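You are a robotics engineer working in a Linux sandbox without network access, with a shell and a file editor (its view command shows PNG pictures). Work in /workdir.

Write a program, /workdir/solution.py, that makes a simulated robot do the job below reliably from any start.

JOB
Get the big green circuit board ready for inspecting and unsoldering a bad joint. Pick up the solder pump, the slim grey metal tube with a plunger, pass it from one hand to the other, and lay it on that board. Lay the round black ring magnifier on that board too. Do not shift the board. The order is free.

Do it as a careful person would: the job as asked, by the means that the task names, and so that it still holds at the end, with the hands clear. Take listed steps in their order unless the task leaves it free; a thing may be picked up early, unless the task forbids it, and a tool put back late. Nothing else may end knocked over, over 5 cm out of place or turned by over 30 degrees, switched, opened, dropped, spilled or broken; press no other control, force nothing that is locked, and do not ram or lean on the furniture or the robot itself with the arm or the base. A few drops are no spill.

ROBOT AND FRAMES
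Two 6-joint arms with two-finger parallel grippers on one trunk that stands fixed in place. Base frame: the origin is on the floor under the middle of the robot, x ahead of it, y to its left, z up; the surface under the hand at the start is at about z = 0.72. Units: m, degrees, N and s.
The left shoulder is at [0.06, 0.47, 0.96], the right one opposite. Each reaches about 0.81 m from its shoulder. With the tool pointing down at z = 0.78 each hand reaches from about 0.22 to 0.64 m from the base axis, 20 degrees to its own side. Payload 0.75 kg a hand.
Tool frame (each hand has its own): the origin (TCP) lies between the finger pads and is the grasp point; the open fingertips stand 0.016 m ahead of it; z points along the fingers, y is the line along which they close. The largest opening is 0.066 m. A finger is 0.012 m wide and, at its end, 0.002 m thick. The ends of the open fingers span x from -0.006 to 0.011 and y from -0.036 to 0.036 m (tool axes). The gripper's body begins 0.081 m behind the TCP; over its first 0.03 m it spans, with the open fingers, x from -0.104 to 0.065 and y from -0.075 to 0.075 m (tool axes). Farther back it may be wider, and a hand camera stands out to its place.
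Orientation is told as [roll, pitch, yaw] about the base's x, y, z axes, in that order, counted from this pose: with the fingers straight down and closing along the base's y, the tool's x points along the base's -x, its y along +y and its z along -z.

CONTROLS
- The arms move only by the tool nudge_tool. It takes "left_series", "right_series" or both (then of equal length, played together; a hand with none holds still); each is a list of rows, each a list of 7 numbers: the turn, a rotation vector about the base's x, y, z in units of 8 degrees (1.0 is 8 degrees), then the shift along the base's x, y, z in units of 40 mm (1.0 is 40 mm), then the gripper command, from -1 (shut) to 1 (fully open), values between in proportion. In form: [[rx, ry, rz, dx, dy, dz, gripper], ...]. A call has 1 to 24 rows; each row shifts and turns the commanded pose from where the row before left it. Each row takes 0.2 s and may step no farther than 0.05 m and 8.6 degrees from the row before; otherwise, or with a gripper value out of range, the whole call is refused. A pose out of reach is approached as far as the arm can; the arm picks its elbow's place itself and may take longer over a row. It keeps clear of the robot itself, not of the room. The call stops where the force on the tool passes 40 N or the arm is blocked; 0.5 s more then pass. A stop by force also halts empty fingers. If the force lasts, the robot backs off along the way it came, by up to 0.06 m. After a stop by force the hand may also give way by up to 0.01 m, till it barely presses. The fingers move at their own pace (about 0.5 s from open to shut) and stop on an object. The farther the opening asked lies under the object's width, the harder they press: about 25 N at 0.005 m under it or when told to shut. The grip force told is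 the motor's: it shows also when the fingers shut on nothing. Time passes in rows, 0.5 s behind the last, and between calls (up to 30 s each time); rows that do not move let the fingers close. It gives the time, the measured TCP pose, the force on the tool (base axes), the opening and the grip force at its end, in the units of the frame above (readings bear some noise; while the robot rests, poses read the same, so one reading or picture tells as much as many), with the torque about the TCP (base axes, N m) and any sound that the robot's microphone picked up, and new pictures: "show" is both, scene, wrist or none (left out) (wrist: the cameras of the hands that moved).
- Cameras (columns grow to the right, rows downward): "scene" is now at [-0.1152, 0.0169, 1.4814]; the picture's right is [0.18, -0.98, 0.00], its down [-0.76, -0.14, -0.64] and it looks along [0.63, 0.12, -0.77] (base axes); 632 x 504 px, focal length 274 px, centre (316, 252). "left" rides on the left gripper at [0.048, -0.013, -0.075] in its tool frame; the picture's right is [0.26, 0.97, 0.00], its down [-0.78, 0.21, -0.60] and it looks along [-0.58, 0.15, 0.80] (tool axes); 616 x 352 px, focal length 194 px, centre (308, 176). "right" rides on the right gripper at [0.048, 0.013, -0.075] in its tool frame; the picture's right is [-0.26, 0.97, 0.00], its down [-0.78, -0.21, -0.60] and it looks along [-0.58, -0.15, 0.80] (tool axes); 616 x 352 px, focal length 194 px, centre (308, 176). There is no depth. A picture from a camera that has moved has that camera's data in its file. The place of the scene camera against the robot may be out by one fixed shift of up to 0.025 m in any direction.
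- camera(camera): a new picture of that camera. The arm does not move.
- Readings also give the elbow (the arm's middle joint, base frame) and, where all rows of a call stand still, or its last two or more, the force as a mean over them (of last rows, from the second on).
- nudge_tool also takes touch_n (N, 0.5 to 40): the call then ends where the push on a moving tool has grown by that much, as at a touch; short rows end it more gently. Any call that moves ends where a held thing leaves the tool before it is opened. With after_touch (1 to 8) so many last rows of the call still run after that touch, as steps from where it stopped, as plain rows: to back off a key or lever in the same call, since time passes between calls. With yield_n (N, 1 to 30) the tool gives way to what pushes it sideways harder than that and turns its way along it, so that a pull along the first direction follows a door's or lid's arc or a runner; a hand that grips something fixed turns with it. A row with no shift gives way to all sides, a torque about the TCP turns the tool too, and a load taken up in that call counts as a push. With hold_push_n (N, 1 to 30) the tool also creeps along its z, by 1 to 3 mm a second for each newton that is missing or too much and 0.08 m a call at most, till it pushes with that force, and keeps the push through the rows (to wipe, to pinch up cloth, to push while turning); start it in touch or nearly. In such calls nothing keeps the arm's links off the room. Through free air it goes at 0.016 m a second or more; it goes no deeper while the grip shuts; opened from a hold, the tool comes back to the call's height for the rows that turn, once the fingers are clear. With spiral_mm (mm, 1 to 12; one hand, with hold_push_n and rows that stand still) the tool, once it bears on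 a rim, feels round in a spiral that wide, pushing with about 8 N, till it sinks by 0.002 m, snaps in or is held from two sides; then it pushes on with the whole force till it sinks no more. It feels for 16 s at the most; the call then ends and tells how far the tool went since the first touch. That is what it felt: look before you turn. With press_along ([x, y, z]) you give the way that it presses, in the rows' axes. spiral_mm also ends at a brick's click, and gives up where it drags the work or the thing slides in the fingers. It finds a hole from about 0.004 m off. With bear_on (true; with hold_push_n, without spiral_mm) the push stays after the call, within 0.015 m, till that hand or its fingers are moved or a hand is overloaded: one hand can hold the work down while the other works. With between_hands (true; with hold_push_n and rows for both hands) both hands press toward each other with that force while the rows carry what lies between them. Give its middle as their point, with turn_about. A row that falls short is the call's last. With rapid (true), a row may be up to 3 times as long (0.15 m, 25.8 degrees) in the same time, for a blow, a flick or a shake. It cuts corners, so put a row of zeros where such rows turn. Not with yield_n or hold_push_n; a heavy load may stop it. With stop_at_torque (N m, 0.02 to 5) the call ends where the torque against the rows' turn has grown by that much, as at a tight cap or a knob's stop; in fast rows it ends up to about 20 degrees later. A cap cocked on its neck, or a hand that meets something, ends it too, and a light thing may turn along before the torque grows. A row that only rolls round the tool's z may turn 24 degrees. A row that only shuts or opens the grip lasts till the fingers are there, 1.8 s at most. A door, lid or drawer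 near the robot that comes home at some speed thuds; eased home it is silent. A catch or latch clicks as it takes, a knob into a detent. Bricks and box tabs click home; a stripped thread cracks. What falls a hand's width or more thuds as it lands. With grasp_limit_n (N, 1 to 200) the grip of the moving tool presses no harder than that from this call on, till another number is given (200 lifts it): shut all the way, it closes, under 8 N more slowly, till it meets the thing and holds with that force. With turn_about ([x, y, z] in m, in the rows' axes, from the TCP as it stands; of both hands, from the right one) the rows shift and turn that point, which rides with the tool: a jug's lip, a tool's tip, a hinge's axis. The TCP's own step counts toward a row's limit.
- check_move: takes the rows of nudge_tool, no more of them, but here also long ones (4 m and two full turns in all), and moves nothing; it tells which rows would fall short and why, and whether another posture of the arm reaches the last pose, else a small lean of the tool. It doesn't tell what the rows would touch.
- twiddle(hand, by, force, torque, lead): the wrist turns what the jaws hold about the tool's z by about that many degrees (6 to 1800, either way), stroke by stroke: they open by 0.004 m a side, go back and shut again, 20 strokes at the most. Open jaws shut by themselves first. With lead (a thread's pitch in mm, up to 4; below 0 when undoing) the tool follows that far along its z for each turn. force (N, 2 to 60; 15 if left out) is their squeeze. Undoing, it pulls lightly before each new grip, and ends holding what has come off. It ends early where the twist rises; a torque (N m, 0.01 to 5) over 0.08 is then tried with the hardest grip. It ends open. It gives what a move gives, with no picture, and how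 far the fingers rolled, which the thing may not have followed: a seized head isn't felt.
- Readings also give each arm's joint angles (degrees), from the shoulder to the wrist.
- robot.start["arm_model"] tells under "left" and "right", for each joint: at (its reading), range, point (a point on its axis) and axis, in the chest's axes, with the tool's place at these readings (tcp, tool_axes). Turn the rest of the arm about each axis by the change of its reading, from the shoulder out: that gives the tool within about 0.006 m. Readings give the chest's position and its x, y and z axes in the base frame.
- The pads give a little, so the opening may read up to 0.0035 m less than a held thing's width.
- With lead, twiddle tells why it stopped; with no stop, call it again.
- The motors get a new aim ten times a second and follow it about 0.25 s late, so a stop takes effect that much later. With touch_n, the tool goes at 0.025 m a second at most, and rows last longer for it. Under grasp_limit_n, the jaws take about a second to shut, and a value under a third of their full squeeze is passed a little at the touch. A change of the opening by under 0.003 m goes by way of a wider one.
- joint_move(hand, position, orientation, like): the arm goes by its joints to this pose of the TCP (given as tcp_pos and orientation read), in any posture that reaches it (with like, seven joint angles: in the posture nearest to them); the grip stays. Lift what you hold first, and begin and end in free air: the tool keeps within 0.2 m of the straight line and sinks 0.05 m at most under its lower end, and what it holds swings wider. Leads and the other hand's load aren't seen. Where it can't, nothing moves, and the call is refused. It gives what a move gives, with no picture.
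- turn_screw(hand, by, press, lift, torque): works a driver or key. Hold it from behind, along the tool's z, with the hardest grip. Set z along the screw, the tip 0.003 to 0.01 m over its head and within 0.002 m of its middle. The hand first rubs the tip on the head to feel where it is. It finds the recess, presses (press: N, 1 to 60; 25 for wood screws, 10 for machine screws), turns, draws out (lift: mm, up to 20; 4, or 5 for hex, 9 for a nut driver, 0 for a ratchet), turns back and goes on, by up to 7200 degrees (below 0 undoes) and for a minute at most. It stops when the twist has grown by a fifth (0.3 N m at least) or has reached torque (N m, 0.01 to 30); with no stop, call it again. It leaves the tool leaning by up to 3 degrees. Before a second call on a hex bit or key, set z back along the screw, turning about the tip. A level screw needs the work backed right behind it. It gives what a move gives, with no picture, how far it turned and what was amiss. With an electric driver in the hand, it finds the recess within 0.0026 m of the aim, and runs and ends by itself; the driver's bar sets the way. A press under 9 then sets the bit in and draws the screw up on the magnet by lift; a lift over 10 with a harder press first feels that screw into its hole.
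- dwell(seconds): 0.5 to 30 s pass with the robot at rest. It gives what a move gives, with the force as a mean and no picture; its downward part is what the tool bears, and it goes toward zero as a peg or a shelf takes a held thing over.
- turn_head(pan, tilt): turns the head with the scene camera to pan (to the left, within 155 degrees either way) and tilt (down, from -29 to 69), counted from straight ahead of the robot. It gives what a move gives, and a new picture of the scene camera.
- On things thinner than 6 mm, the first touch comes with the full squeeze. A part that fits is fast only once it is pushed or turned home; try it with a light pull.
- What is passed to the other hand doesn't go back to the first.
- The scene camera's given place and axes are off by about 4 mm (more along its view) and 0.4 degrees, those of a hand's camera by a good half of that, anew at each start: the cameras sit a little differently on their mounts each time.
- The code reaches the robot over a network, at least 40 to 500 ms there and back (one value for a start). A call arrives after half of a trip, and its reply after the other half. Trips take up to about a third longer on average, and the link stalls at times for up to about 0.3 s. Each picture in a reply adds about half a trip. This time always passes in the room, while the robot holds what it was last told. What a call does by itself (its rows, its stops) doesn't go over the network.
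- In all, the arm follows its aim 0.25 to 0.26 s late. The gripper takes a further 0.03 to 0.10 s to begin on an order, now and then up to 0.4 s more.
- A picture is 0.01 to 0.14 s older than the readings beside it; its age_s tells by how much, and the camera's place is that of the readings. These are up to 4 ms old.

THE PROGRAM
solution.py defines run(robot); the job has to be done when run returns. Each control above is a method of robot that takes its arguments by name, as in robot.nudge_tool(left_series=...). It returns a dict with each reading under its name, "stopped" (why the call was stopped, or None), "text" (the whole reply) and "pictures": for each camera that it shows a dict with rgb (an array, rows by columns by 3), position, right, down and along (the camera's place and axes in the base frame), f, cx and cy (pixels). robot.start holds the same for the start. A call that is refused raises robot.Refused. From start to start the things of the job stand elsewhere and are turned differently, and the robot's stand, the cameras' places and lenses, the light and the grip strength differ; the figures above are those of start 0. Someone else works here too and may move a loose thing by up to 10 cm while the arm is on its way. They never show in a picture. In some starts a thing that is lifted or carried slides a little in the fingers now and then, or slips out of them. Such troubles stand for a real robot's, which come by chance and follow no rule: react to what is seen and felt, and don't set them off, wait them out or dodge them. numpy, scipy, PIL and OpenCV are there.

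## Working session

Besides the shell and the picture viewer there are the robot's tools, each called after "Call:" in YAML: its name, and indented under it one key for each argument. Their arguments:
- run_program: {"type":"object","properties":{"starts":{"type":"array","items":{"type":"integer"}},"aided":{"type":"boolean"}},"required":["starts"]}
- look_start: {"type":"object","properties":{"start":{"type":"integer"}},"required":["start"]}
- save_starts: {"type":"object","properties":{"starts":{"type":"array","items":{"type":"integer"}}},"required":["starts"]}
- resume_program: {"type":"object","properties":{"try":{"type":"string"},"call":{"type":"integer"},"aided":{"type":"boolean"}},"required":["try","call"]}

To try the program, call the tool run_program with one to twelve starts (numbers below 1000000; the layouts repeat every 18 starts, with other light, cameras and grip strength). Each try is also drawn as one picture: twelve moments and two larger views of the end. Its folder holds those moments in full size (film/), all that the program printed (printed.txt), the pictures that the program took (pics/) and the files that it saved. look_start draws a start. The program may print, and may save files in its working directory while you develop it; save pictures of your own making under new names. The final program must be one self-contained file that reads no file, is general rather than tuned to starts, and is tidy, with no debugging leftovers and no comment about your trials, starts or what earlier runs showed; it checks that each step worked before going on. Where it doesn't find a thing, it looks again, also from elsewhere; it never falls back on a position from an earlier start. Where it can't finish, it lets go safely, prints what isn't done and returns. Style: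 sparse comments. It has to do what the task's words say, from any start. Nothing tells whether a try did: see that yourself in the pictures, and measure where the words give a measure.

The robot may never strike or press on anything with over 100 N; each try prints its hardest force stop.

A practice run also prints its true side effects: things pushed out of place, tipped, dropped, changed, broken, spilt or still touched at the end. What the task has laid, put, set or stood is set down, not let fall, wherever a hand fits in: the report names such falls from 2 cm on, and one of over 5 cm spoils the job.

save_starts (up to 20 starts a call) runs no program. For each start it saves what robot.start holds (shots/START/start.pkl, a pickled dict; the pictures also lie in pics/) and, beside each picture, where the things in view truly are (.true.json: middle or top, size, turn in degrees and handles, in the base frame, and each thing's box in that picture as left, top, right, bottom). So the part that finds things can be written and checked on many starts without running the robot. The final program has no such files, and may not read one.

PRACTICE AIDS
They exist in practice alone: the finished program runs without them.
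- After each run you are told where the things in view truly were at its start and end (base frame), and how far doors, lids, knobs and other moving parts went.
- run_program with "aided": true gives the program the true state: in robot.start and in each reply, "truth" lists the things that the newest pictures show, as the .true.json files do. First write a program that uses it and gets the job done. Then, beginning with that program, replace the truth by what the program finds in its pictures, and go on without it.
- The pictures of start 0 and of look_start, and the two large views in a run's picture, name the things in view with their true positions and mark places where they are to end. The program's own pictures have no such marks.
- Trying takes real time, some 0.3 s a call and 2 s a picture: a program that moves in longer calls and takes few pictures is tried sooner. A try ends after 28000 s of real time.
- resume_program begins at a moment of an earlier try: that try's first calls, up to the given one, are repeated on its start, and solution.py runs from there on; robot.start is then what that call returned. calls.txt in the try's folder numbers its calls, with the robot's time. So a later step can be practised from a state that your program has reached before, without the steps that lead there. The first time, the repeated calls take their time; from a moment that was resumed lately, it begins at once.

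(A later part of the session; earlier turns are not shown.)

View /workdir/dev/m.png

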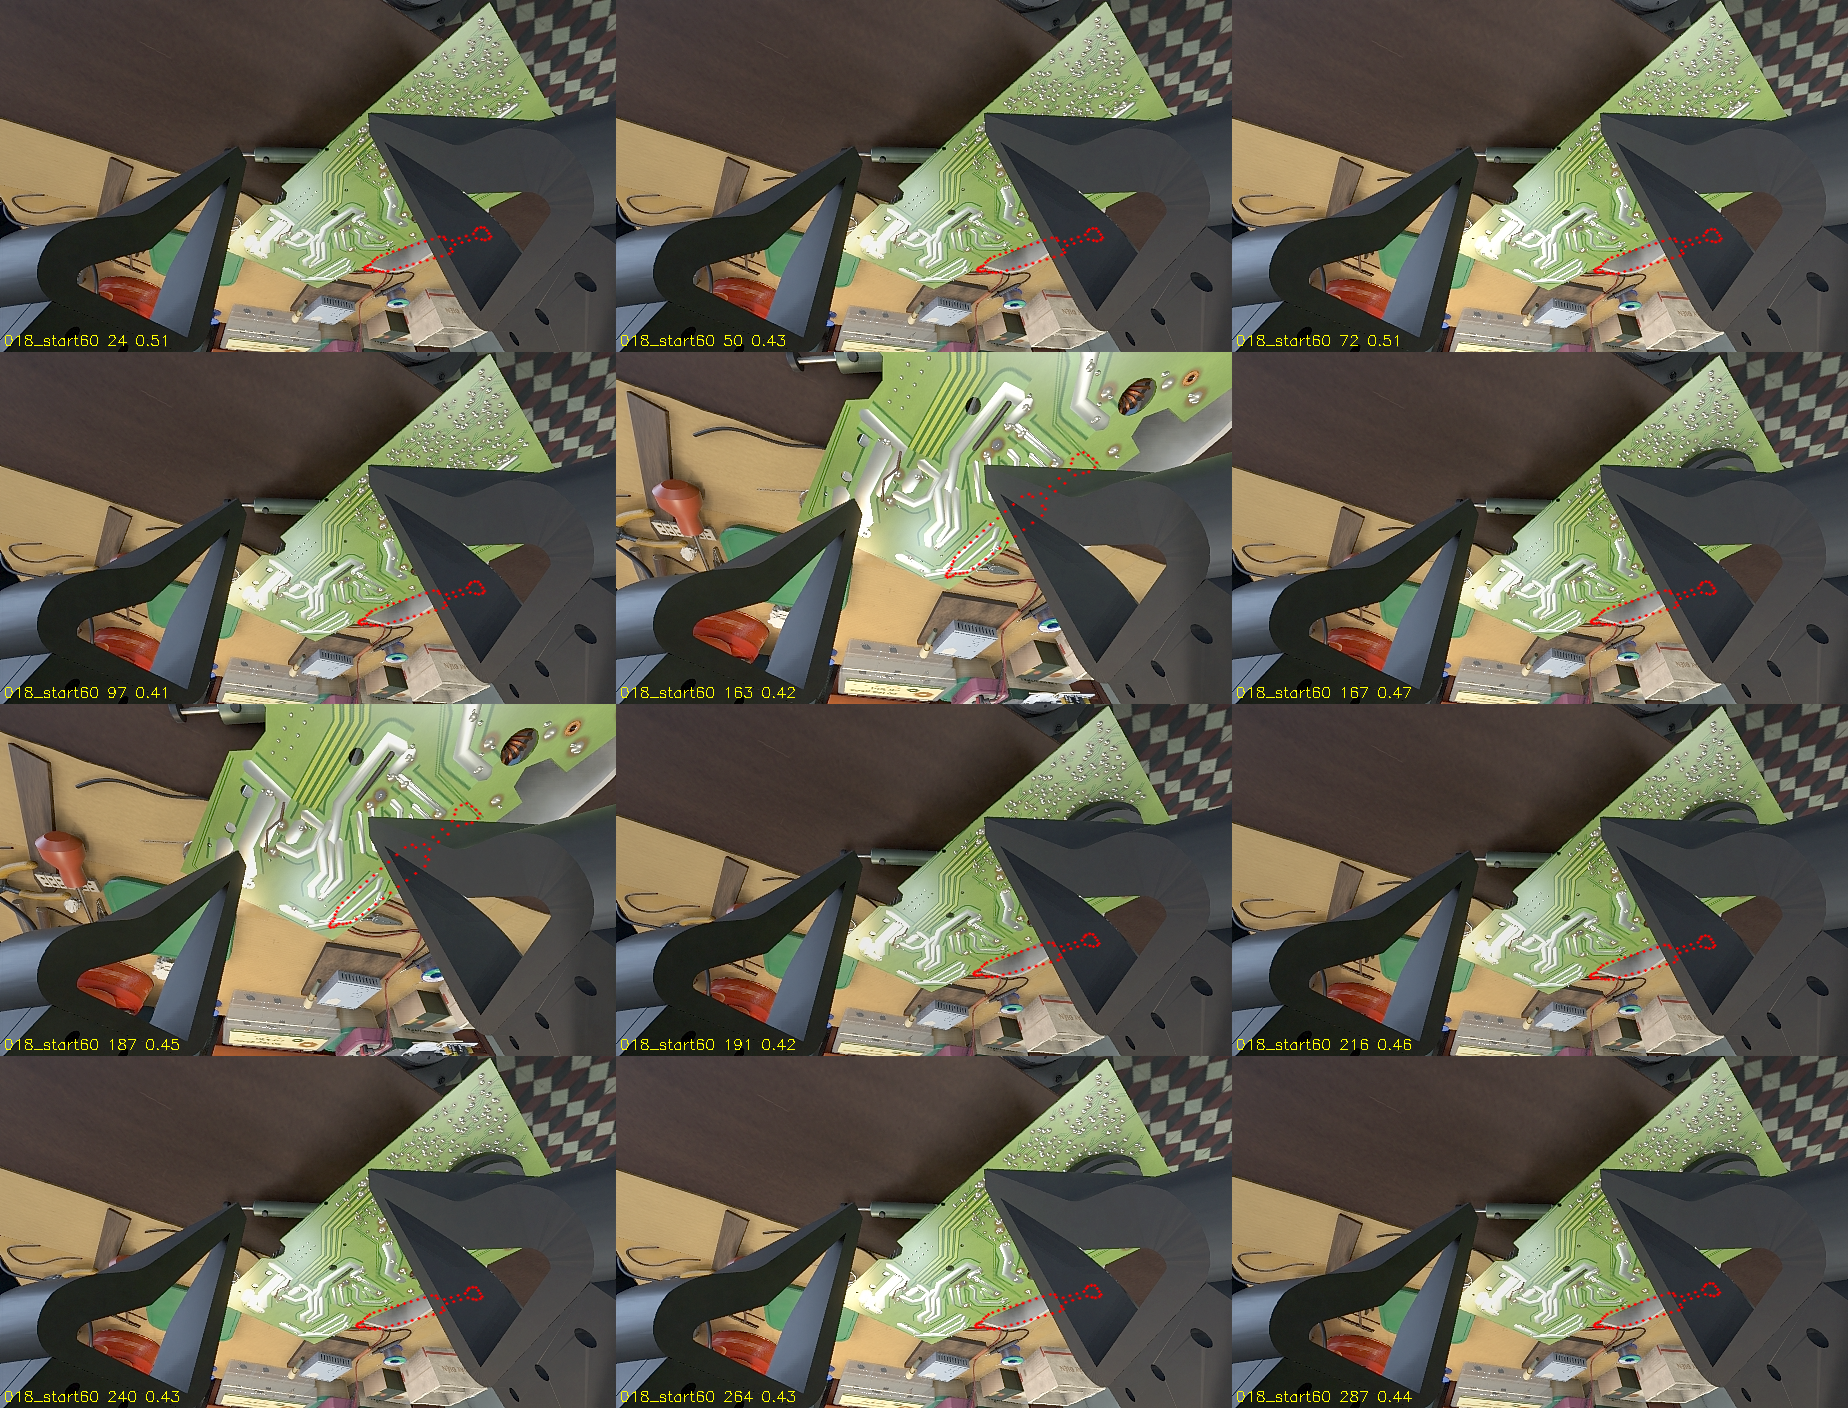

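```bash
cd /workdir/dev; cat build.sh; cat dbg.py; wc -l p_*.py
```

```text
#!/bin/bash
# build.sh [final]
cd /workdir/dev
if [ "$1" = final ]; then cat p_motion.py p_view.py p_things.py p_plan.py p_job.py | grep -v '# dbg$' > ../solution.py
else cat p_motion.py p_view.py p_things.py p_plan.py p_job.py dbg.py > ../solution.py; fi
python -m py_compile ../solution.py && wc -l ../solution.py; rm -rf ../__pycache__


import pickle
NOTES = []
def note(*a): NOTES.append(' '.join(map(str,a)))
class Rec:
    def __init__(s,robot):
        s._r=robot; s.start=robot.start if 'arm_model' in robot.start else {**pickle.load(open('/workdir/shots/0/start.pkl','rb')),**robot.start}; s.Refused=robot.Refused; s.log=[('start',{},robot.start)]; s.fits=[]; NOTES.clear()
    def __getattr__(s,n):
        f=getattr(s._r,n)
        def g(**k):
            r=f(**k); s.log.append((n,k,r)); return r
        return g
def dbg(job, fit, good, held=False):
    view,shape=fit.view,fit.shape
    k=len(job.robot.log)-1; arm=view.arm; side=arm.side if arm else 'scene'
    txt='%d %s %s %.2f u%.2f s%.2f z%.1f%s'%(k,side[0],shape.NAME.split()[-1][:4],fit.score,fit.unrest,fit.seen,fit.surprise,'' if good else ' BAD')
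    if shape is Board: more='bias %s skew %s'%(np.round(arm.bias*1000,1),np.round(Rot.from_matrix(arm.skew).as_rotvec(degrees=True),1))
    elif held: h=arm.place.inverse()@fit.pose; more='hold %s s %.1f pitch %.1f w %.1f'%(np.round(h.pos*1000,1),h.local(PAD)[0]*1000,shape.pitch(h),arm.width*1000)
    else: more='at %s yaw %.0f d %s'%(np.round(fit.pose.pos*1000),azimuth(fit.pose.rot[:,0]),np.round((fit.pose.pos-fit.guess.pos)*1000,1))
    note(txt,more)
    px,_,w=view.outline(shape,fit.pose.pos[None],fit.pose.rot[None])
    job.robot.fits.append(dict(k=k,side=side,shape=shape.NAME,txt=txt,px=px[0][w[0]>0],good=good,pose=tuple(fit.pose),guess=tuple(fit.guess),doubt=fit.doubt,place=tuple(arm.place) if arm else None,score=fit.score,unrest=fit.unrest,seen=fit.seen,held=bool(held),camera=tuple(view.camera),arm=dict(bias=arm.bias,skew=arm.skew,spread=arm.spread,gauged=tuple(arm.gauged)) if arm else None))
def dbg_end(job):
    open('dbg.txt','w').write('\n'.join(NOTES)+'\n')
    pickle.dump(job.robot.log,open('log.pkl','wb')); pickle.dump((job.robot.fits,tuple(job.bench.board) if job.bench else None),open('fits.pkl','wb'))

MISHAPS=[]
def mishap(job,arm,tag):
    if tag in MISHAPS:
        MISHAPS.remove(tag); note('## TEST DROP',tag,len(job.robot.log))
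        job.body.jaws(arm,arm.width+0.012); job.body.jaws(arm,0)
    if tag=='before solder pump' and 'regrasp' in MISHAPS: MISHAPS.remove('regrasp')
_grips=Pump.grips
Pump.grips=staticmethod(lambda: (g for g in _grips() if 'regrasp' not in MISHAPS or g[1][0]<0.01))
  372 p_job.py
  276 p_motion.py
  185 p_plan.py
  181 p_things.py
  213 p_view.py
 1227 total
```

```bash
cd /workdir/dev; cat p_motion.py p_view.py
```

```text
"""Lays the solder pump, passed from hand to hand, and the ring magnifier on the green circuit board.

Things are found by fitting their outlines to the pictures. All places are reckoned against the board:
whenever a hand's camera sees it, the error of that arm's readings is estimated anew.
"""
from contextlib import suppress
from copy import copy
from itertools import product
from typing import NamedTuple

import cv2
import numpy as np
from scipy.spatial.transform import Rotation as Rot

TABLE = 0.72
UP = np.array([0.0, 0.0, 1.0])
TOOL_DOWN = np.diag([-1.0, 1.0, -1.0])
OPEN = 0.066
RELEASE = 0.01
TIP = 0.016
GAP = 0.003
STANDOFFS = (0.085, 0.04, 0.014)
PAD = np.array([0.002, 0.0, 0.0])
EYE = np.array([0.048, 0.0, -0.075])
SIDES = {"left": 1, "right": -1}


class Trouble(Exception):
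    """A step did not work out."""


class Unplanned(Trouble):
    """No way was found to do a step."""


class Pose(NamedTuple):
    pos: np.ndarray
    rot: np.ndarray = np.eye(3)

    def __matmul__(self, other):
        return Pose(self.carry(other.pos), self.rot @ other.rot)

    def inverse(self):
        return Pose(-self.pos @ self.rot, self.rot.T)

    def carry(self, points):
        return self.pos + np.asarray(points) @ self.rot.T

    def local(self, points):
        return (points - self.pos) @ self.rot

    def moved(self, by):
        return Pose(self.pos + by, self.rot)

    def backed(self, distance):
        return self.moved(-distance * self.rot[:, 2])

    def raised(self, height):
        return self.moved(max(height - self.pos[2], 0) * UP)


def unit(v):
    return v / np.linalg.norm(v, axis=-1, keepdims=True)


def turn(axes, degrees):
    return Rot.from_euler(axes, degrees, degrees=True).as_matrix()


def spin(start, goal):
    return Rot.from_matrix(goal @ start.T).as_rotvec()


def circle(degrees):
    angles = np.radians(degrees)
    return np.stack([np.cos(angles), np.sin(angles), 0 * angles], -1)


def azimuth(v):
    return np.degrees(np.arctan2(v[1], v[0]))


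def tool(yaw, pitch=0.0, roll=0.0):
    """Fingers down, pitched to point along yaw, then rolled about that heading."""
    return turn("ZXY", [yaw, roll, -pitch]) @ TOOL_DOWN


def lattice(low, high, gap=0.008):
    axes = [np.linspace(a, b, int(np.ceil((b - a) / gap)) + 1) for a, b in zip(low, high)]
    return np.stack(np.meshgrid(*axes, indexing="ij"), -1).reshape(-1, len(axes))


def finger(opening, side):
    """Points on one finger, in the tool frame."""
    points = []
    for back in np.arange(0, 0.097, 0.008):
        half = 0.006 + 0.37 * min(back, 0.066) if back < 0.08 else 0.021
        thick = min(0.002 + 0.42 * back, 0.029)
        section = lattice([-half, 0.08 * back], [half, thick], 0.012)
        points.append(np.c_[section[:, 0], side * (section[:, 1] + opening / 2), np.full(len(section), TIP - back)])
    return np.vstack(points) + PAD


def hand(opening):
    housing = [lattice(low, high, 0.016) for low, high in (
        ([-0.024, -0.075, -0.11], [0.024, 0.075, -0.081]),
        ([0.02, -0.026, -0.088], [0.065, 0.026, -0.066]),
        ([-0.104, -0.024, -0.135], [-0.03, 0.024, -0.095]),
        ([-0.03, -0.03, -0.22], [0.03, 0.03, -0.11]))]
    return np.vstack([finger(opening, 1), finger(opening, -1), *housing])


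class Arm:
    UPPER, OFFSET, FORE, HAND = 0.3058, 11.22, 0.3, 0.2
    LOW = np.array([-170, -95, 30, -150, 12, -166])
    HIGH = np.array([170, 64, 170, 150, 120, 166])
    PLAY = np.array([0.25, 2.3, 0.45, 0.25, 0.2, 0.3])

    def __init__(self, side, start):
        self.side = side
        self.shoulder = np.add(start["arm_model"][side]["point"][1], start["chest position"])
        self.read(start)
        self.lead = np.zeros(6)
        self.opening = OPEN
        self.thing = self.hold = None
        self.bias, self.skew = np.zeros(3), np.eye(3)
        self.spread = np.diag([0.015, 0.015, 0.005, 0.04, 0.04, 0.04])
        self.gauged = self.reading

    def read(self, reply):
        self.reading = Pose(np.array(reply[self.side + "_tcp_pos"]),
                            turn("xyz", reply[self.side + "_orientation"]) @ TOOL_DOWN)
        self.width = reply[self.side + "_gripper_width"]

    @property
    def place(self):
        """Where the tool is, as far as the error of its readings is known."""
        return Pose(self.reading.pos + self.bias, self.skew @ self.reading.rot)

    def told(self, place):
        """What the readings show when the tool is at that place."""
        return Pose(place.pos - self.bias, self.skew.T @ place.rot)

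    def doubt(self, point):
        """The ways in which the hand may misplace a point; they grow as it leaves the posture last gauged."""
        change = min(1, np.linalg.norm(self.reading.pos - self.gauged.pos) / 0.3
                     + np.linalg.norm(spin(self.gauged.rot, self.reading.rot)))
        drift = np.repeat([0.0012 + 0.004 * change, 0.008 + 0.042 * change], 3)
        return levered(np.vstack([self.spread, np.diag(drift)]), point - self.place.pos)

    def gauge(self, seen, true, doubt):
        """Corrects the readings by a landmark that was seen in one pose and lies in another."""
        place = true @ seen.inverse() @ self.place
        self.bias, self.skew = place.pos - self.reading.pos, place.rot @ self.reading.rot.T
        self.spread, self.gauged = levered(doubt, place.pos - true.pos), self.reading

    def take(self, thing, pose):
        """Notes what the fingers have shut on; they have drawn it to their middle."""
        hold = self.place.inverse() @ pose
        gripped = hold.carry(hold.local(PAD) * thing.AXIS)
        self.thing, self.hold = thing, hold.moved(-gripped * [0, 1, 0])

    def bulk(self):
        """Points on the hand and on what it holds, in the tool frame."""
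        if self.thing:
            return np.vstack([hand(self.thing.WIDTH + RELEASE), self.hold.carry(self.thing.BULK)])
        return hand(self.opening)

    def room(self, ground):
        """How far the held thing may still be lowered; the fingers keep farther from the ground than it does."""
        parts = ((self.hold.carry(self.thing.BULK), GAP), (hand(self.thing.WIDTH + RELEASE), 2 * GAP))
        return min(ground.local(self.place.carry(points))[:, 2].min() - gap for points, gap in parts)

    def joints(self, pose):
        d = pose.backed(self.HAND).pos - self.shoulder
        cos = (d @ d - self.UPPER**2 - self.FORE**2) / (2 * self.UPPER * self.FORE)
        bend = np.arccos(np.clip(cos, -1, 1))
        lean = np.arctan2(np.hypot(d[0], d[1]), d[2]) - np.arctan2(
            self.FORE * np.sin(bend), self.UPPER + self.FORE * np.cos(bend))
        swing = np.arctan2(d[1], d[0])
        cz, sz, cy, sy = np.cos(swing), np.sin(swing), np.cos(lean + bend), np.sin(lean + bend)
        m = np.array([[cz * cy, sz * cy, -sy], [-sz, cz, 0], [cz * sy, sz * sy, cy]]) @ pose.rot
        q = [swing, lean, bend, np.arctan2(m[1, 2], m[0, 2]), np.arccos(np.clip(m[2, 2], -1, 1)),
             np.arctan2(m[2, 1], -m[2, 0])]
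        return np.degrees(q) + [0, -self.OFFSET, self.OFFSET, 0, 0, 0]

    def slack(self, pose):
        """Degrees left to the nearest joint limit; below zero the pose is out of reach."""
        q = self.joints(pose)
        return min((q - self.LOW).min(), (self.HIGH - q).min())

    def strain(self, *places):
        """A cost that grows towards the limits of the arm."""
        slack = min(self.slack(self.told(place)) for place in places)
        return np.inf if slack < 2 else 2 * max(0, 1 - slack / 16)**2

    def pose(self, q):
        upper = turn("ZY", [q[0], q[1] + self.OFFSET])
        fore = turn("ZY", [q[0], q[1] + q[2]])
        rot = fore @ turn("ZYZ", q[3:])
        return Pose(self.shoulder + (self.UPPER * upper + self.FORE * fore + self.HAND * rot)[:, 2], rot)

    def between(self, start, goal, shares):
        """Straight where the arm can follow; wide turns go the way that the joints allow."""
        shift, swing = goal.pos - start.pos, spin(start.rot, goal.rot)
        q0, q1 = self.joints(start), self.joints(goal)
        if np.abs(q1 - q0)[3:].max() < 50 and np.linalg.norm(swing) < 0.8 or np.linalg.norm(swing) < 0.15:
            return [Pose(start.pos + t * shift, Rot.from_rotvec(t * swing).as_matrix() @ start.rot) for t in shares]
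        swung = [self.pose(q0 + t * (q1 - q0)) for t in shares]
        straight = [Pose(start.pos + t * shift, pose.rot) for t, pose in zip(shares, swung)]
        return straight if min(map(self.slack, straight)) > -5 else swung

    def path(self, start, goal, step):
        """Poses from start to goal, easing in and out."""
        count = 1
        while count < 120:
            t = np.arange(1, count + 1) / count
            poses = self.between(start, goal, t if count < 4 else t - 0.1 * np.sin(2 * np.pi * t))
            worst = max(max(np.linalg.norm(b.pos - a.pos) / step, np.linalg.norm(spin(a.rot, b.rot)) / 0.125)
                        for a, b in zip([start] + poses, poses))
            if worst <= 1:
                return poses
            count = max(count + 1, int(count * worst))
        raise Trouble("no smooth way leads there")

    def rows(self, places, step):
        """Turns and shifts through these places. Where a joint turns back, its play is taken up first."""
        def aim(pose):
            q = self.joints(pose)
            return self.pose(q + self.lead) @ self.pose(q).inverse() @ pose

        poses = [self.reading]
        for place in places:
            poses += self.path(poses[-1], self.told(place), step)
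        aims = [aim(self.reading)]
        for a, b in zip(poses, poses[1:]):
            change, before = self.joints(b) - self.joints(a), self.lead
            self.lead = np.where(np.abs(change) > 0.03, np.sign(change) * self.PLAY / 2, before)
            aims += [aim(a), aim(b)] if self.lead[1] != before[1] else [aim(b)]
        return [np.r_[np.degrees(spin(a.rot, b.rot)) / 8, (b.pos - a.pos) / 0.04] for a, b in zip(aims, aims[1:])]


class Body:
    """Moves the arms and keeps their readings up to date."""

    def __init__(self, robot):
        self.robot = robot
        self.arms = [Arm(side, robot.start) for side in SIDES]

    def play(self, series, show=False):
        """Runs the rows of each arm and gives the last pictures; raises where the arms were stopped."""
        length = max(map(len, series.values())) + show
        for first in range(0, length, 24):
            call = {"show": "wrist"} if show and first + 24 >= length else {}
            for arm, rows in series.items():
                part = np.pad(rows, ((0, length - len(rows)), (0, 0)))[first:first + 24]
                call[arm.side + "_series"] = [row + [float(2 * arm.opening / OPEN - 1)] for row in part.tolist()]
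            try:
                reply = self.robot.nudge_tool(**call)
            except self.robot.Refused as refusal:
                raise Trouble(refusal)
            for arm in self.arms:
                arm.read(reply)
            short = [key for key in reply if "out of reach" in key]
            if reply["stopped"] or short:
                for arm in series:
                    arm.lead = np.zeros(6)
                raise Trouble(reply["stopped"] or short[0])
        return reply.get("pictures")

    def move(self, arm, *places, step=0.012, show=False):
        return self.play({arm: arm.rows(places, step)}, show)

    def jaws(self, arm, opening, show=False):
        arm.opening = min(opening, OPEN)
        return self.play({arm: np.zeros((2, 6))}, show)


class View:
    """A picture with its camera, and a mask of what the own fingers leave free."""

    def __init__(self, picture, arm=None):
        axes = Rot.from_matrix(np.array([picture[key] for key in ("right", "down", "along")]).T).as_matrix()
        self.arm = arm
        self.camera = Pose(np.array(picture["position"], float), axes)
        if arm:
            self.camera = arm.place @ arm.reading.inverse() @ self.camera
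        self.focal = picture["f"]
        self.centre = np.array([picture["cx"], picture["cy"]]) - 0.5
        rgb = cv2.GaussianBlur(picture["rgb"].astype(np.float32), (0, 0), 0.7)
        red, green, blue = np.moveaxis(rgb, -1, 0)
        self.image = np.dstack([(red + green + blue) / 3, green - red, green - blue, np.ones_like(red)])
        for side in (1, -1) if arm else ():
            self.image = self.past(arm.place.carry(finger(arm.width, side))).image

    def past(self, body):
        """The same view with what lies behind a convex body masked out."""
        view, free = copy(self), np.ones(self.image.shape[:2], np.float32)
        ahead = body[self.camera.local(body)[:, 2] > 0.005]
        if len(ahead):
            cv2.fillConvexPoly(free, cv2.convexHull(self.project(ahead).astype(np.int32)), 0)
        view.image = np.dstack([self.image[..., :3], self.image[..., 3] * cv2.erode(free, np.ones((7, 7)))])
        return view

    def project(self, points):
        local = self.camera.local(points)
        return local[..., :2] / np.maximum(local[..., 2:], 1e-3) * self.focal + self.centre

    def sample(self, pixels):
        """Brightness, green less red, green less blue and visibility at these pixels."""
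        flat = np.clip(pixels, -9, 9999).astype(np.float32).reshape(-1, 2)
        padded = np.pad(flat, ((0, 1024 - len(flat) % 1024), (0, 0))).reshape(-1, 1024, 2)
        values = cv2.remap(self.image, padded, None, cv2.INTER_LINEAR)
        return values.reshape(-1, 4)[:len(flat)].reshape(*pixels.shape[:-1], 4)

    def colours(self, points, pos, rot):
        return self.sample(self.project(pos[:, None] + points @ rot.transpose(0, 2, 1)))

    def outline(self, shape, pos, rot):
        """Pixels on the outline of a shape in many poses, their outward normals and weights."""
        points, tangents, weights = shape.contour(np.einsum("ni,nij->nj", self.camera.pos - pos, rot))
        points = pos[:, None] + points @ rot.transpose(0, 2, 1)
        pixels = self.project(points)
        along = self.project(points + 1e-4 * tangents @ rot.transpose(0, 2, 1)) - pixels
        along /= np.linalg.norm(along, axis=-1, keepdims=True) + 1e-12
        return pixels, along[..., ::-1] * [-1, 1], weights

    def edge(self, shape, pixels, normals, gap):
        inner, outer = self.sample(pixels - gap * normals), self.sample(pixels + gap * normals)
        return shape.contrast(inner, outer), np.minimum(inner[..., 3], outer[..., 3]) > 0.99

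    def likeness(self, shape, pos, rot):
        light, green, yellow, seen = np.moveaxis(self.colours(shape.FACE, pos, rot), -1, 0)
        share = ((shape.tinted(light, green, yellow) * seen).sum(-1) + 0.5) / (seen.sum(-1) + 0.5)
        return np.minimum(share / shape.PLAIN, 1)

    def score(self, shape, pos, rot, gap=1.5):
        """How well each pose agrees with the picture, from 0 to 1, and what share of it is in view."""
        pixels, normals, weights = self.outline(shape, pos, rot)
        contrast, seen = self.edge(shape, pixels, normals, gap)
        agree = contrast**2 / (contrast**2 + 1)
        total = weights.sum(-1)
        visible = (weights * seen).sum(-1)
        value = ((weights * seen * agree).sum(-1) + 0.04 * total) / (visible + 0.12 * total)
        return value * self.likeness(shape, pos, rot), visible / total

    def extent(self, shape, pose):
        """The weight of the outline that is in view."""
        pixels, _, weights = self.outline(shape, pose.pos[None], pose.rot[None])
        return (weights * self.sample(pixels)[..., 3]).sum()

    def unrest(self, loop, pos, rot):
        """The share of a loop of points that looks patterned rather than plain, in each pose."""
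        here = self.colours(loop, pos, rot)
        beside = np.roll(here, 1, 1)
        step = np.abs(here - beside)[..., :3].sum(-1) / (0.15 * (here + beside)[..., 0] + 4)
        seen = np.minimum(here[..., 3], beside[..., 3]) > 0.99
        return ((seen * step**2 / (step**2 + 1)).sum(-1) + 1) / (seen.sum(-1) + 2)

    def scan(self, shape, places, plain, count):
        """The best poses for a shape that lies at one of these places, well apart from each other."""
        places = places[self.sample(self.project(places))[:, 3] > 0.5]
        if not len(places):
            return []
        distance = np.median(np.linalg.norm(places - self.camera.pos, axis=1))
        gap = np.clip(0.7 * shape.SPACING * self.focal / distance, 1.2, 5)
        rated = [np.zeros((0, 5))]
        for yaw in shape.YAWS:
            rot = np.tile(turn("z", yaw), (len(places), 1, 1))
            fair = np.flatnonzero(self.likeness(shape, places, rot) > 0.75)
            for first in range(0, len(fair), 2000):
                part = fair[first:first + 2000]
                score, seen = self.score(shape, places[part], rot[part], gap)
                score += 0.15 * seen - 0.7 * self.unrest(plain, places[part], rot[part]) - (seen < 0.3)
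                rated.append(np.c_[score, places[part], np.full(len(part), yaw)])
        rated, best = np.vstack(rated), []
        while len(best) < count and len(rated):
            top = rated[rated[:, 0].argmax()]
            best.append(Pose(top[1:4], turn("z", top[4])))
            rated = rated[np.linalg.norm(rated[:, 1:4] - top[1:4], axis=1) > 0.04]
        return best


class Fit:
    """The pose of a shape in a view, sought around a guess.

    Each row of doubt is one way in which a pose may be off: a shift and a turn, one sigma long.
    """
    EDGE_BIAS = 0.6

    def __init__(self, view, shape, guess, doubt):
        self.view, self.shape, self.guess = view, shape, guess
        _, sizes, axes = np.linalg.svd(doubt, full_matrices=False)
        self.prior = (sizes[:, None] * axes)[sizes > 1e-6]
        z = self.search(np.zeros(len(self.prior)), 1, 5)
        z = self.search(z, 0.6, 2)
        for reach in (4, 3, 2, 2):
            z, variance = self.refine(z, reach)
        pos, rot = self.poses(z[None])
        self.pose = Pose(pos[0], rot[0])
        self.doubt = np.linalg.cholesky(variance).T @ self.prior
        self.surprise = np.linalg.norm(z)  # dbg
        (self.score,), (self.seen,) = view.score(shape, pos, rot)
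        self.unrest = view.unrest(shape.CORE if pos[0, 2] > 0.78 and shape is not Board else shape.HALO, pos, rot)[0]  # dbg

    def poses(self, z):
        change = z @ self.prior
        return self.guess.pos + change[:, :3], Rot.from_rotvec(change[:, 3:]).as_matrix() @ self.guess.rot

    def search(self, middle, width, blur):
        """Differential evolution round a middle, from blurred to sharp edges."""
        random = np.random.default_rng(0)
        size = len(middle)

        def rate(z, gap):
            return self.view.score(self.shape, *self.poses(z), gap)[0] - 0.006 * (z**2).sum(1)

        z = middle + width * random.standard_normal((2000, size)) * random.uniform(0.5, 1.5, (2000, 1))
        value = rate(z, blur)
        for gap, spread in zip(np.geomspace(blur, 1.5, 12), width * np.geomspace(0.5, 0.05, 12)):
            best = z[np.argsort(-value)[:40]]
            parent, a, b = (best[random.integers(40, size=300)] for _ in range(3))
            jitter = spread * random.random((300, 1)) * random.standard_normal((300, size))
            z = np.vstack([best, parent + 0.6 * random.random((300, 1)) * (a - b) + jitter])
            value = rate(z, gap)
        z = np.vstack([middle, z[value.argmax()]])
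        return z[rate(z, 1.5).argmax()]

    def refine(self, z, reach):
        """Pulls the outline to the nearest edges by robust least squares; all may lie a little outside or inside."""
        size = len(z)
        pixels, normals, weights = self.view.outline(self.shape, *self.poses(z + 0.01 * np.eye(size + 1, size, -1)))
        slopes = ((pixels[1:] - pixels[0]) * normals[0]).sum(-1).T / 0.01
        slopes = np.c_[slopes, np.full(len(slopes), self.EDGE_BIAS)]
        steps = np.arange(-reach - 1, reach + 1.1, 0.25)
        contrast, seen = self.view.edge(self.shape, pixels[0] + steps[:, None, None] * normals[0], normals[0], 1)
        rows = np.arange(contrast.shape[1])
        peak = (contrast * np.exp(-0.5 * (steps[:, None] / reach)**2)).argmax(0)
        for _ in range(4):
            near = np.clip(peak + np.array([[0], [-1], [1]]), 0, len(steps) - 1)
            peak = near[contrast[near, rows].argmax(0), rows]
        height, offset = contrast[peak, rows], steps[peak]
        trust = weights[0] * seen.all(0) * (np.abs(offset) <= reach) * height**2 / (height**2 + 1)
        change = np.zeros(size + 1)
        for _ in range(6):
            weight = trust / (1 + ((offset - slopes @ change) / (0.35 * reach))**2)**2
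            variance = np.linalg.inv(slopes.T @ (slopes * weight[:, None]) + np.eye(size + 1))
            change = variance @ (slopes.T @ (weight * offset) - np.r_[z, 0])
        return z + change[:size], variance[:size, :size]


def saturation(sample):
    return np.abs(sample[..., 1:3]).sum(-1) / (sample[..., 0] + 15)


def ways(shifts, degrees, axes=np.eye(3)):
    """Rows of doubt: shifts along and turns about the axes."""
    rows = np.diag(np.r_[shifts, np.radians(degrees)]) @ np.kron(np.eye(2), axes.T)
    return rows[rows.any(axis=1)]


def levered(doubt, lever):
    """The same doubt for a shape that lies at lever from the centre of the turns."""
    return np.c_[doubt[:, :3] + np.cross(doubt[:, 3:], lever), doubt[:, 3:]]


def strokes(chains, gap=0.007):
    """Evenly spread points and tangents along chains of corners (mm) that keep the shape on their left."""
    points, tangents = [], []
    for chain in chains:
        corners = np.pad(chain, ((0, 0), (0, 1))) / 1000
        for a, b in zip(corners, corners[1:]):
            count = max(1, round(np.linalg.norm(b - a) / gap))
            points += [a + (b - a) * (k + 0.5) / count for k in range(count)]
            tangents += [unit(b - a)] * count
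    return np.array(points), np.array(tangents)


def patch(radius, *middle):
    """The corners, clockwise, of a round patch or of a track with round ends along these middle points."""
    middle = np.array(middle, float)
    steps = np.diff(middle, axis=0) if len(middle) > 1 else np.array([[1.0, 0]])
    headings = np.unwrap([azimuth(step) for step in steps], period=360)
    corners = []
    for points, angles in ((middle, headings), (middle[::-1], headings[::-1] + 180)):
        corners += [point + radius * circle((a + b) / 2 + 90)[:2] / np.cos(np.radians(a - b) / 2)
                    for point, a, b in zip(points[:-1], np.r_[angles[0], angles], angles)]
        corners += list(points[-1] + radius * circle(angles[-1] + np.array([90, 45, 0, -45]))[:, :2])
    return np.array(corners + corners[:1])
```

```bash
cd /workdir/dev; cat p_things.py
```

```text
class Board:
    """Origin in the middle of the top face, x along the long side, away from the cut corner."""
    NAME = "circuit board"
    HEIGHT, SLOPE = 0.081, (1.0, 2.5)
    YAWS, SPACING = np.arange(0, 360, 6), 0.015
    RIM = strokes([[(166.9, 86.3), (-31.5, 87.5), (-32.4, 71.9), (-41.5, 66), (-51.2, 71.8), (-54.8, 88.6),
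                    (-152.9, 88.4), (-173.4, 71.9), (-168.6, -81.9), (26.4, -90.8), (29.9, -80.9), (38.6, -76.9),
                    (49.4, -79.2), (58.6, -89.6), (175.6, -89.5), (166.9, 86.3)]])
    # The hole, the broad solder tracks and the big joints.
    MARKS = strokes([
        patch(8.3, (-43.8, 51.5)),
        patch(3.4, (-141.5, 43), (-126, 52), (-89, 51.5), (-69, 26.5)),
        patch(3.3, (-142.5, 26), (-127, 39), (-99, 39), (-95, 25.5)),
        patch(4, (-25, 49.5), (-23, 31)), patch(4.5, (-31, 17), (-39, 8), (-44, -6)),
        patch(3.8, (-3, 1), (-1, -13), (45, -13), (58, -7)), patch(3.5, (62, -46), (61, -75)),
        *(patch(4, joint) for joint in ((-140, 76.5), (-123, 77), (-83.5, 78), (-62, 78), (-157.5, 26.5), (-66, 14),
                                        (-64, 65.5), (-21, 72), (-53, -26), (-59, -34), (16, -23)))])
    POINTS, TANGENTS = map(np.vstack, zip(RIM, MARKS))
    BULK = np.vstack([RIM[0], 0.93 * RIM[0] - 0.012 * UP])
    FINENESS = np.repeat([1, 2], [len(RIM[0]), len(MARKS[0])])
    FACE, PLAIN = lattice([-0.15, -0.065, 0], [0.15, 0.065, 0], 0.05), 0.55
    HALO = circle(np.arange(0, 360, 30)) * [0.24, 0.14, 0]
    BORNE = np.array([[-0.135, -0.035, 0], [-0.135, 0.01, 0], [-0.13, 0.045, 0], [-0.09, -0.025, 0], [-0.085, 0.04, 0],
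                      [-0.04, 0, 0], [0, 0.035, 0]])

    @classmethod
    def contour(cls, eye):
        """What lies far off or is seen at a flat angle counts for less."""
        sharpness = 0.3 * eye[:, 2:] / ((eye[:, None] - cls.POINTS)**2).sum(-1)
        return cls.POINTS, cls.TANGENTS, np.clip(sharpness, 0.01, 1)**cls.FINENESS

    @staticmethod
    def contrast(inner, outer):
        change = inner - outer
        return np.maximum(change[..., 1] + 0.6 * change[..., 2], 0) / (0.06 * (inner + outer)[..., 0] + 6)

    @staticmethod
    def tinted(light, green, yellow):
        return (green > -0.02 * light) & (yellow > 0.1 * light)


class Pump:
    """Origin on the axis of the barrel, x towards the plunger. The button stands at x = 0.039."""
    NAME = "solder pump"
    HEIGHT, WIDTH, OPENING, GRIPS = 0.01, 0.02, 0.036, (0.015, 0.024)
    DEPTH, FLOOR, SURE = 0.0085, -0.0015, 0.42
    AXIS, MIDDLE, SPOT = np.array([1, 0, 0]), np.array([0.012, 0, 0]), np.array([-0.048, 0.027, 0])
    YAWS, SPACING = np.arange(0, 360, 15), 0.007
    ENDS = (Pose(np.zeros(3)), Pose(np.array([0.028, 0, 0]), turn("z", 180)))
    # Points on the flanks: x, radius, flare, weight. Points on the rims: x, radius, way out, angle, weight.
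    FLANKS = np.array([
        [(a + (b - a) * t) / 1000, (r + (s - r) * t) / 1000, (s - r) / (b - a), weight]
        for a, b, r, s, count, weight in ((-53.5, -42, 2.2, 3.5, 3, 0.8), (-41.5, -29, 5.3, 10, 3, 1),
                                          (-29, 53.5, 10, 10, 10, 1), (56, 85, 2.5, 2.5, 4, 0.5),
                                          (85.5, 93, 6.5, 6.5, 2, 0.7))
        for t in (np.arange(count) + 0.5) / count])
    RIMS = np.array([
        [x / 1000, radius / 1000, way, np.radians(side * angle), weight]
        for x, radius, way, angles, weight in ((-53.5, 2.2, -1, (25,), 1), (53.5, 10, 1, (30, 55), 1),
                                               (85.5, 6.5, -1, (50,), 0.7), (93, 6.5, 1, (15, 50), 0.7))
        for angle in angles for side in (1, -1)])
    WEIGHTS = np.r_[FLANKS[:, 3], FLANKS[:, 3], RIMS[:, 4]]
    KNOB = np.r_[FLANKS[:, 0], FLANKS[:, 0], RIMS[:, 0]] > 0.085
    BULK = np.vstack([np.roll(r * circle(np.arange(0, 360, 15)), 1, 1) + [x, 0, 0] for x, r in (
        (-0.0535, 0.003), (-0.04, 0.006), *((x, 0.01) for x in np.linspace(-0.029, 0.0535, 6)), (0.07, 0.003),
        (0.093, 0.0065))] + [0.0033 * circle(np.arange(0, 360, 90)) + [0.039, 0, 0.014]])
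    FACE, PLAIN = lattice([-0.036, 0, 0], [0.045, 0, 0], 0.012), 0.85
    HALO = circle(np.arange(0, 360, 12)) * [0.085, 0.035, 0] + [0.012, 0, -0.01]
    CORE = np.vstack([lattice([-0.026, y, 0], [0.05, y, 0])[::way] for y, way in ((-0.0055, 1), (0, -1), (0.0055, 1))])

    @classmethod
    def contour(cls, eye):
        axis, eye = np.array([1.0, 0, 0]), eye[:, None]
        away = np.linalg.norm(eye[..., 1:], axis=-1, keepdims=True) + 1e-9
        facing = eye * [0, 1, 1] / away
        beside = np.cross(axis, facing)
        x, radius, flare, _ = cls.FLANKS.T[..., None]
        cos = np.clip((radius + flare * (eye[..., :1] - x)) / away, -0.95, 0.95)
        points, tangents = [], []
        for side in (1, -1):
            out = cos * facing + side * np.sqrt(1 - cos**2) * beside
            points.append(x * axis + radius * out)
            tangents.append(side * (axis + flare * out))
        x, radius, way, angle, _ = cls.RIMS.T[..., None]
        toward = np.sign(way * (x - eye[..., :1])) * facing
        points.append(x * axis + radius * (np.cos(angle) * toward + np.sin(angle) * beside))
        tangents.append(way * (np.sin(angle) * toward - np.cos(angle) * beside))
        points, hidden = np.hstack(points), False
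        for end in (-0.029, 0.0535):
            share = (end - points[..., :1]) / (eye - points)[..., :1]
            across = np.linalg.norm((points + share * (eye - points))[..., 1:], axis=-1)
            hidden |= (across < 0.0102) & (np.abs(share[..., 0] - 0.5) < 0.499)
        on_barrel = np.abs(points[..., 0] - 0.012) < 0.042
        return points, np.hstack(tangents), cls.WEIGHTS * (on_barrel | ~hidden)

    @classmethod
    def contrast(cls, inner, outer):
        """The metal is greyer than what is behind it, or lighter; the knob is greyer or darker."""
        lighter = (inner - outer)[..., 0] / ((inner + outer)[..., 0] + 60)
        greyer = saturation(outer) - saturation(inner)
        hue = np.abs(inner[..., 1:3] / (inner[..., :1] + 15) - outer[..., 1:3] / (outer[..., :1] + 15)).sum(-1)
        metal = 7 * np.maximum(lighter, -0.6 * lighter) + 4 * hue + 8 * np.minimum(greyer, 0)
        knob = 8 * np.maximum(-lighter, 0) + 5 * (hue + greyer)
        return np.maximum(np.where(cls.KNOB, knob, metal), 0)

    @staticmethod
    def tinted(light, green, yellow):
        """Grey, or dark green where it mirrors the underside of the board."""
        fair = (green > -0.09 * light) & (green < 0.36 * light) & (light > 40)
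        return fair & (yellow > -0.38 * light) & (yellow < np.maximum(0.38 * light, 50))

    @staticmethod
    def heading(view, pose):
        return azimuth(pose.rot[:, 0])

    @staticmethod
    def grips():
        """Ways to take it, as cost, point and tool turn. The cheap ones leave the nozzle's end to the other hand."""
        places = ((0.021, 0), (0.016, 0.4), (0, 7), (-0.022, 7), (0.052, 10))
        for flip, (along, cost), pitch, roll in product((0, 180), places, range(-54, 55, 6), range(-42, 43, 6)):
            cost += flip / 400 + (pitch / 26)**2 + (roll / 17)**2
            yield cost, np.array([along, 0, 0]), tool(flip, pitch, roll)

    @staticmethod
    def pitch(hold):
        """The pitch of the tool at which it lies level."""
        return np.degrees(np.arctan(-hold.rot[2, 0] / hold.rot[0, 0]))


class Ring:
    """Origin in the middle of the ring, z up, x between the two lugs."""
    NAME = "ring magnifier"
    HEIGHT, WIDTH, OPENING, GRIPS = 0.008, 0.051, OPEN, (0.042, 0.061)
    DEPTH, FLOOR, SURE = 0.005, 0.0015, 0.52
    AXIS, MIDDLE, SPOT = np.zeros(3), np.zeros(3), np.array([-0.127, -0.012, 0])
    YAWS, SPACING = [0], 0.004
    ENDS = (Pose(np.zeros(3)),)
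    LUGS = np.array([-58, 58])
    RIM = circle(np.arange(0, 360, 15))
    BULK = np.vstack([0.0255 * RIM - 0.008 * UP, 0.024 * RIM + 0.008 * UP])
    FACE, PLAIN = 0.02 * RIM[::3] + 0.008 * UP, 0.85
    HALO, CORE = 0.045 * RIM - 0.008 * UP, 0.0208 * RIM + 0.008 * UP

    @classmethod
    def contour(cls, eye):
        onward = np.cross(UP, cls.RIM)
        points = np.vstack([cls.BULK, 0.0176 * cls.RIM + 0.008 * UP])
        near = eye @ cls.RIM.T > 0.025
        weights = np.hstack([near, np.where(near, 0.4, 1), np.full(near.shape, 0.7)])
        return points, np.vstack([onward, onward, -onward]), weights

    @staticmethod
    def contrast(inner, outer):
        change = np.abs(inner - outer)
        return (change[..., 0] + 2 * change[..., 1] + 0.5 * change[..., 2]) / (0.07 * (inner + outer)[..., 0] + 5)

    @staticmethod
    def tinted(light, green, yellow):
        return (np.abs(green) < 0.12 * light + 4) & (np.abs(yellow) < 0.25 * light + 5) & (light < 200)

    @classmethod
    def heading(cls, view, pose):
        """The direction in which a pair of dark grey lugs stands out most from the ground."""
        angles = np.arange(0, 360, 3)
        spokes = circle(angles[:, None, None] + cls.LUGS[:, None] + [0, -14, 14])
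        colour = view.sample(view.project(pose.pos + 0.0288 * spokes - 0.001 * UP))
        lug, beside = colour[:, :, :1], colour[:, :, 1:]
        unlike = 1 + (saturation(lug) / 0.3)**2 + (lug[..., 0] / 90)**4
        return angles[np.sqrt((cls.contrast(lug, beside) / unlike).min(-1) * colour[..., 3].min(-1)).sum(-1).argmax()]

    @classmethod
    def grips(cls):
        for yaw, pitch in product(range(0, 360, 8), range(6, 61, 3)):
            from_lug = np.abs((yaw - cls.LUGS) % 180 - 90).min()
            yield ((pitch - 18) / 14)**2 + max(0, 1 - from_lug / 34)**2 * 5, np.zeros(3), tool(yaw, pitch)

    @staticmethod
    def pitch(hold):
        return np.degrees(np.arctan(hold.rot[0, 2] / hold.rot[2, 2]))
```

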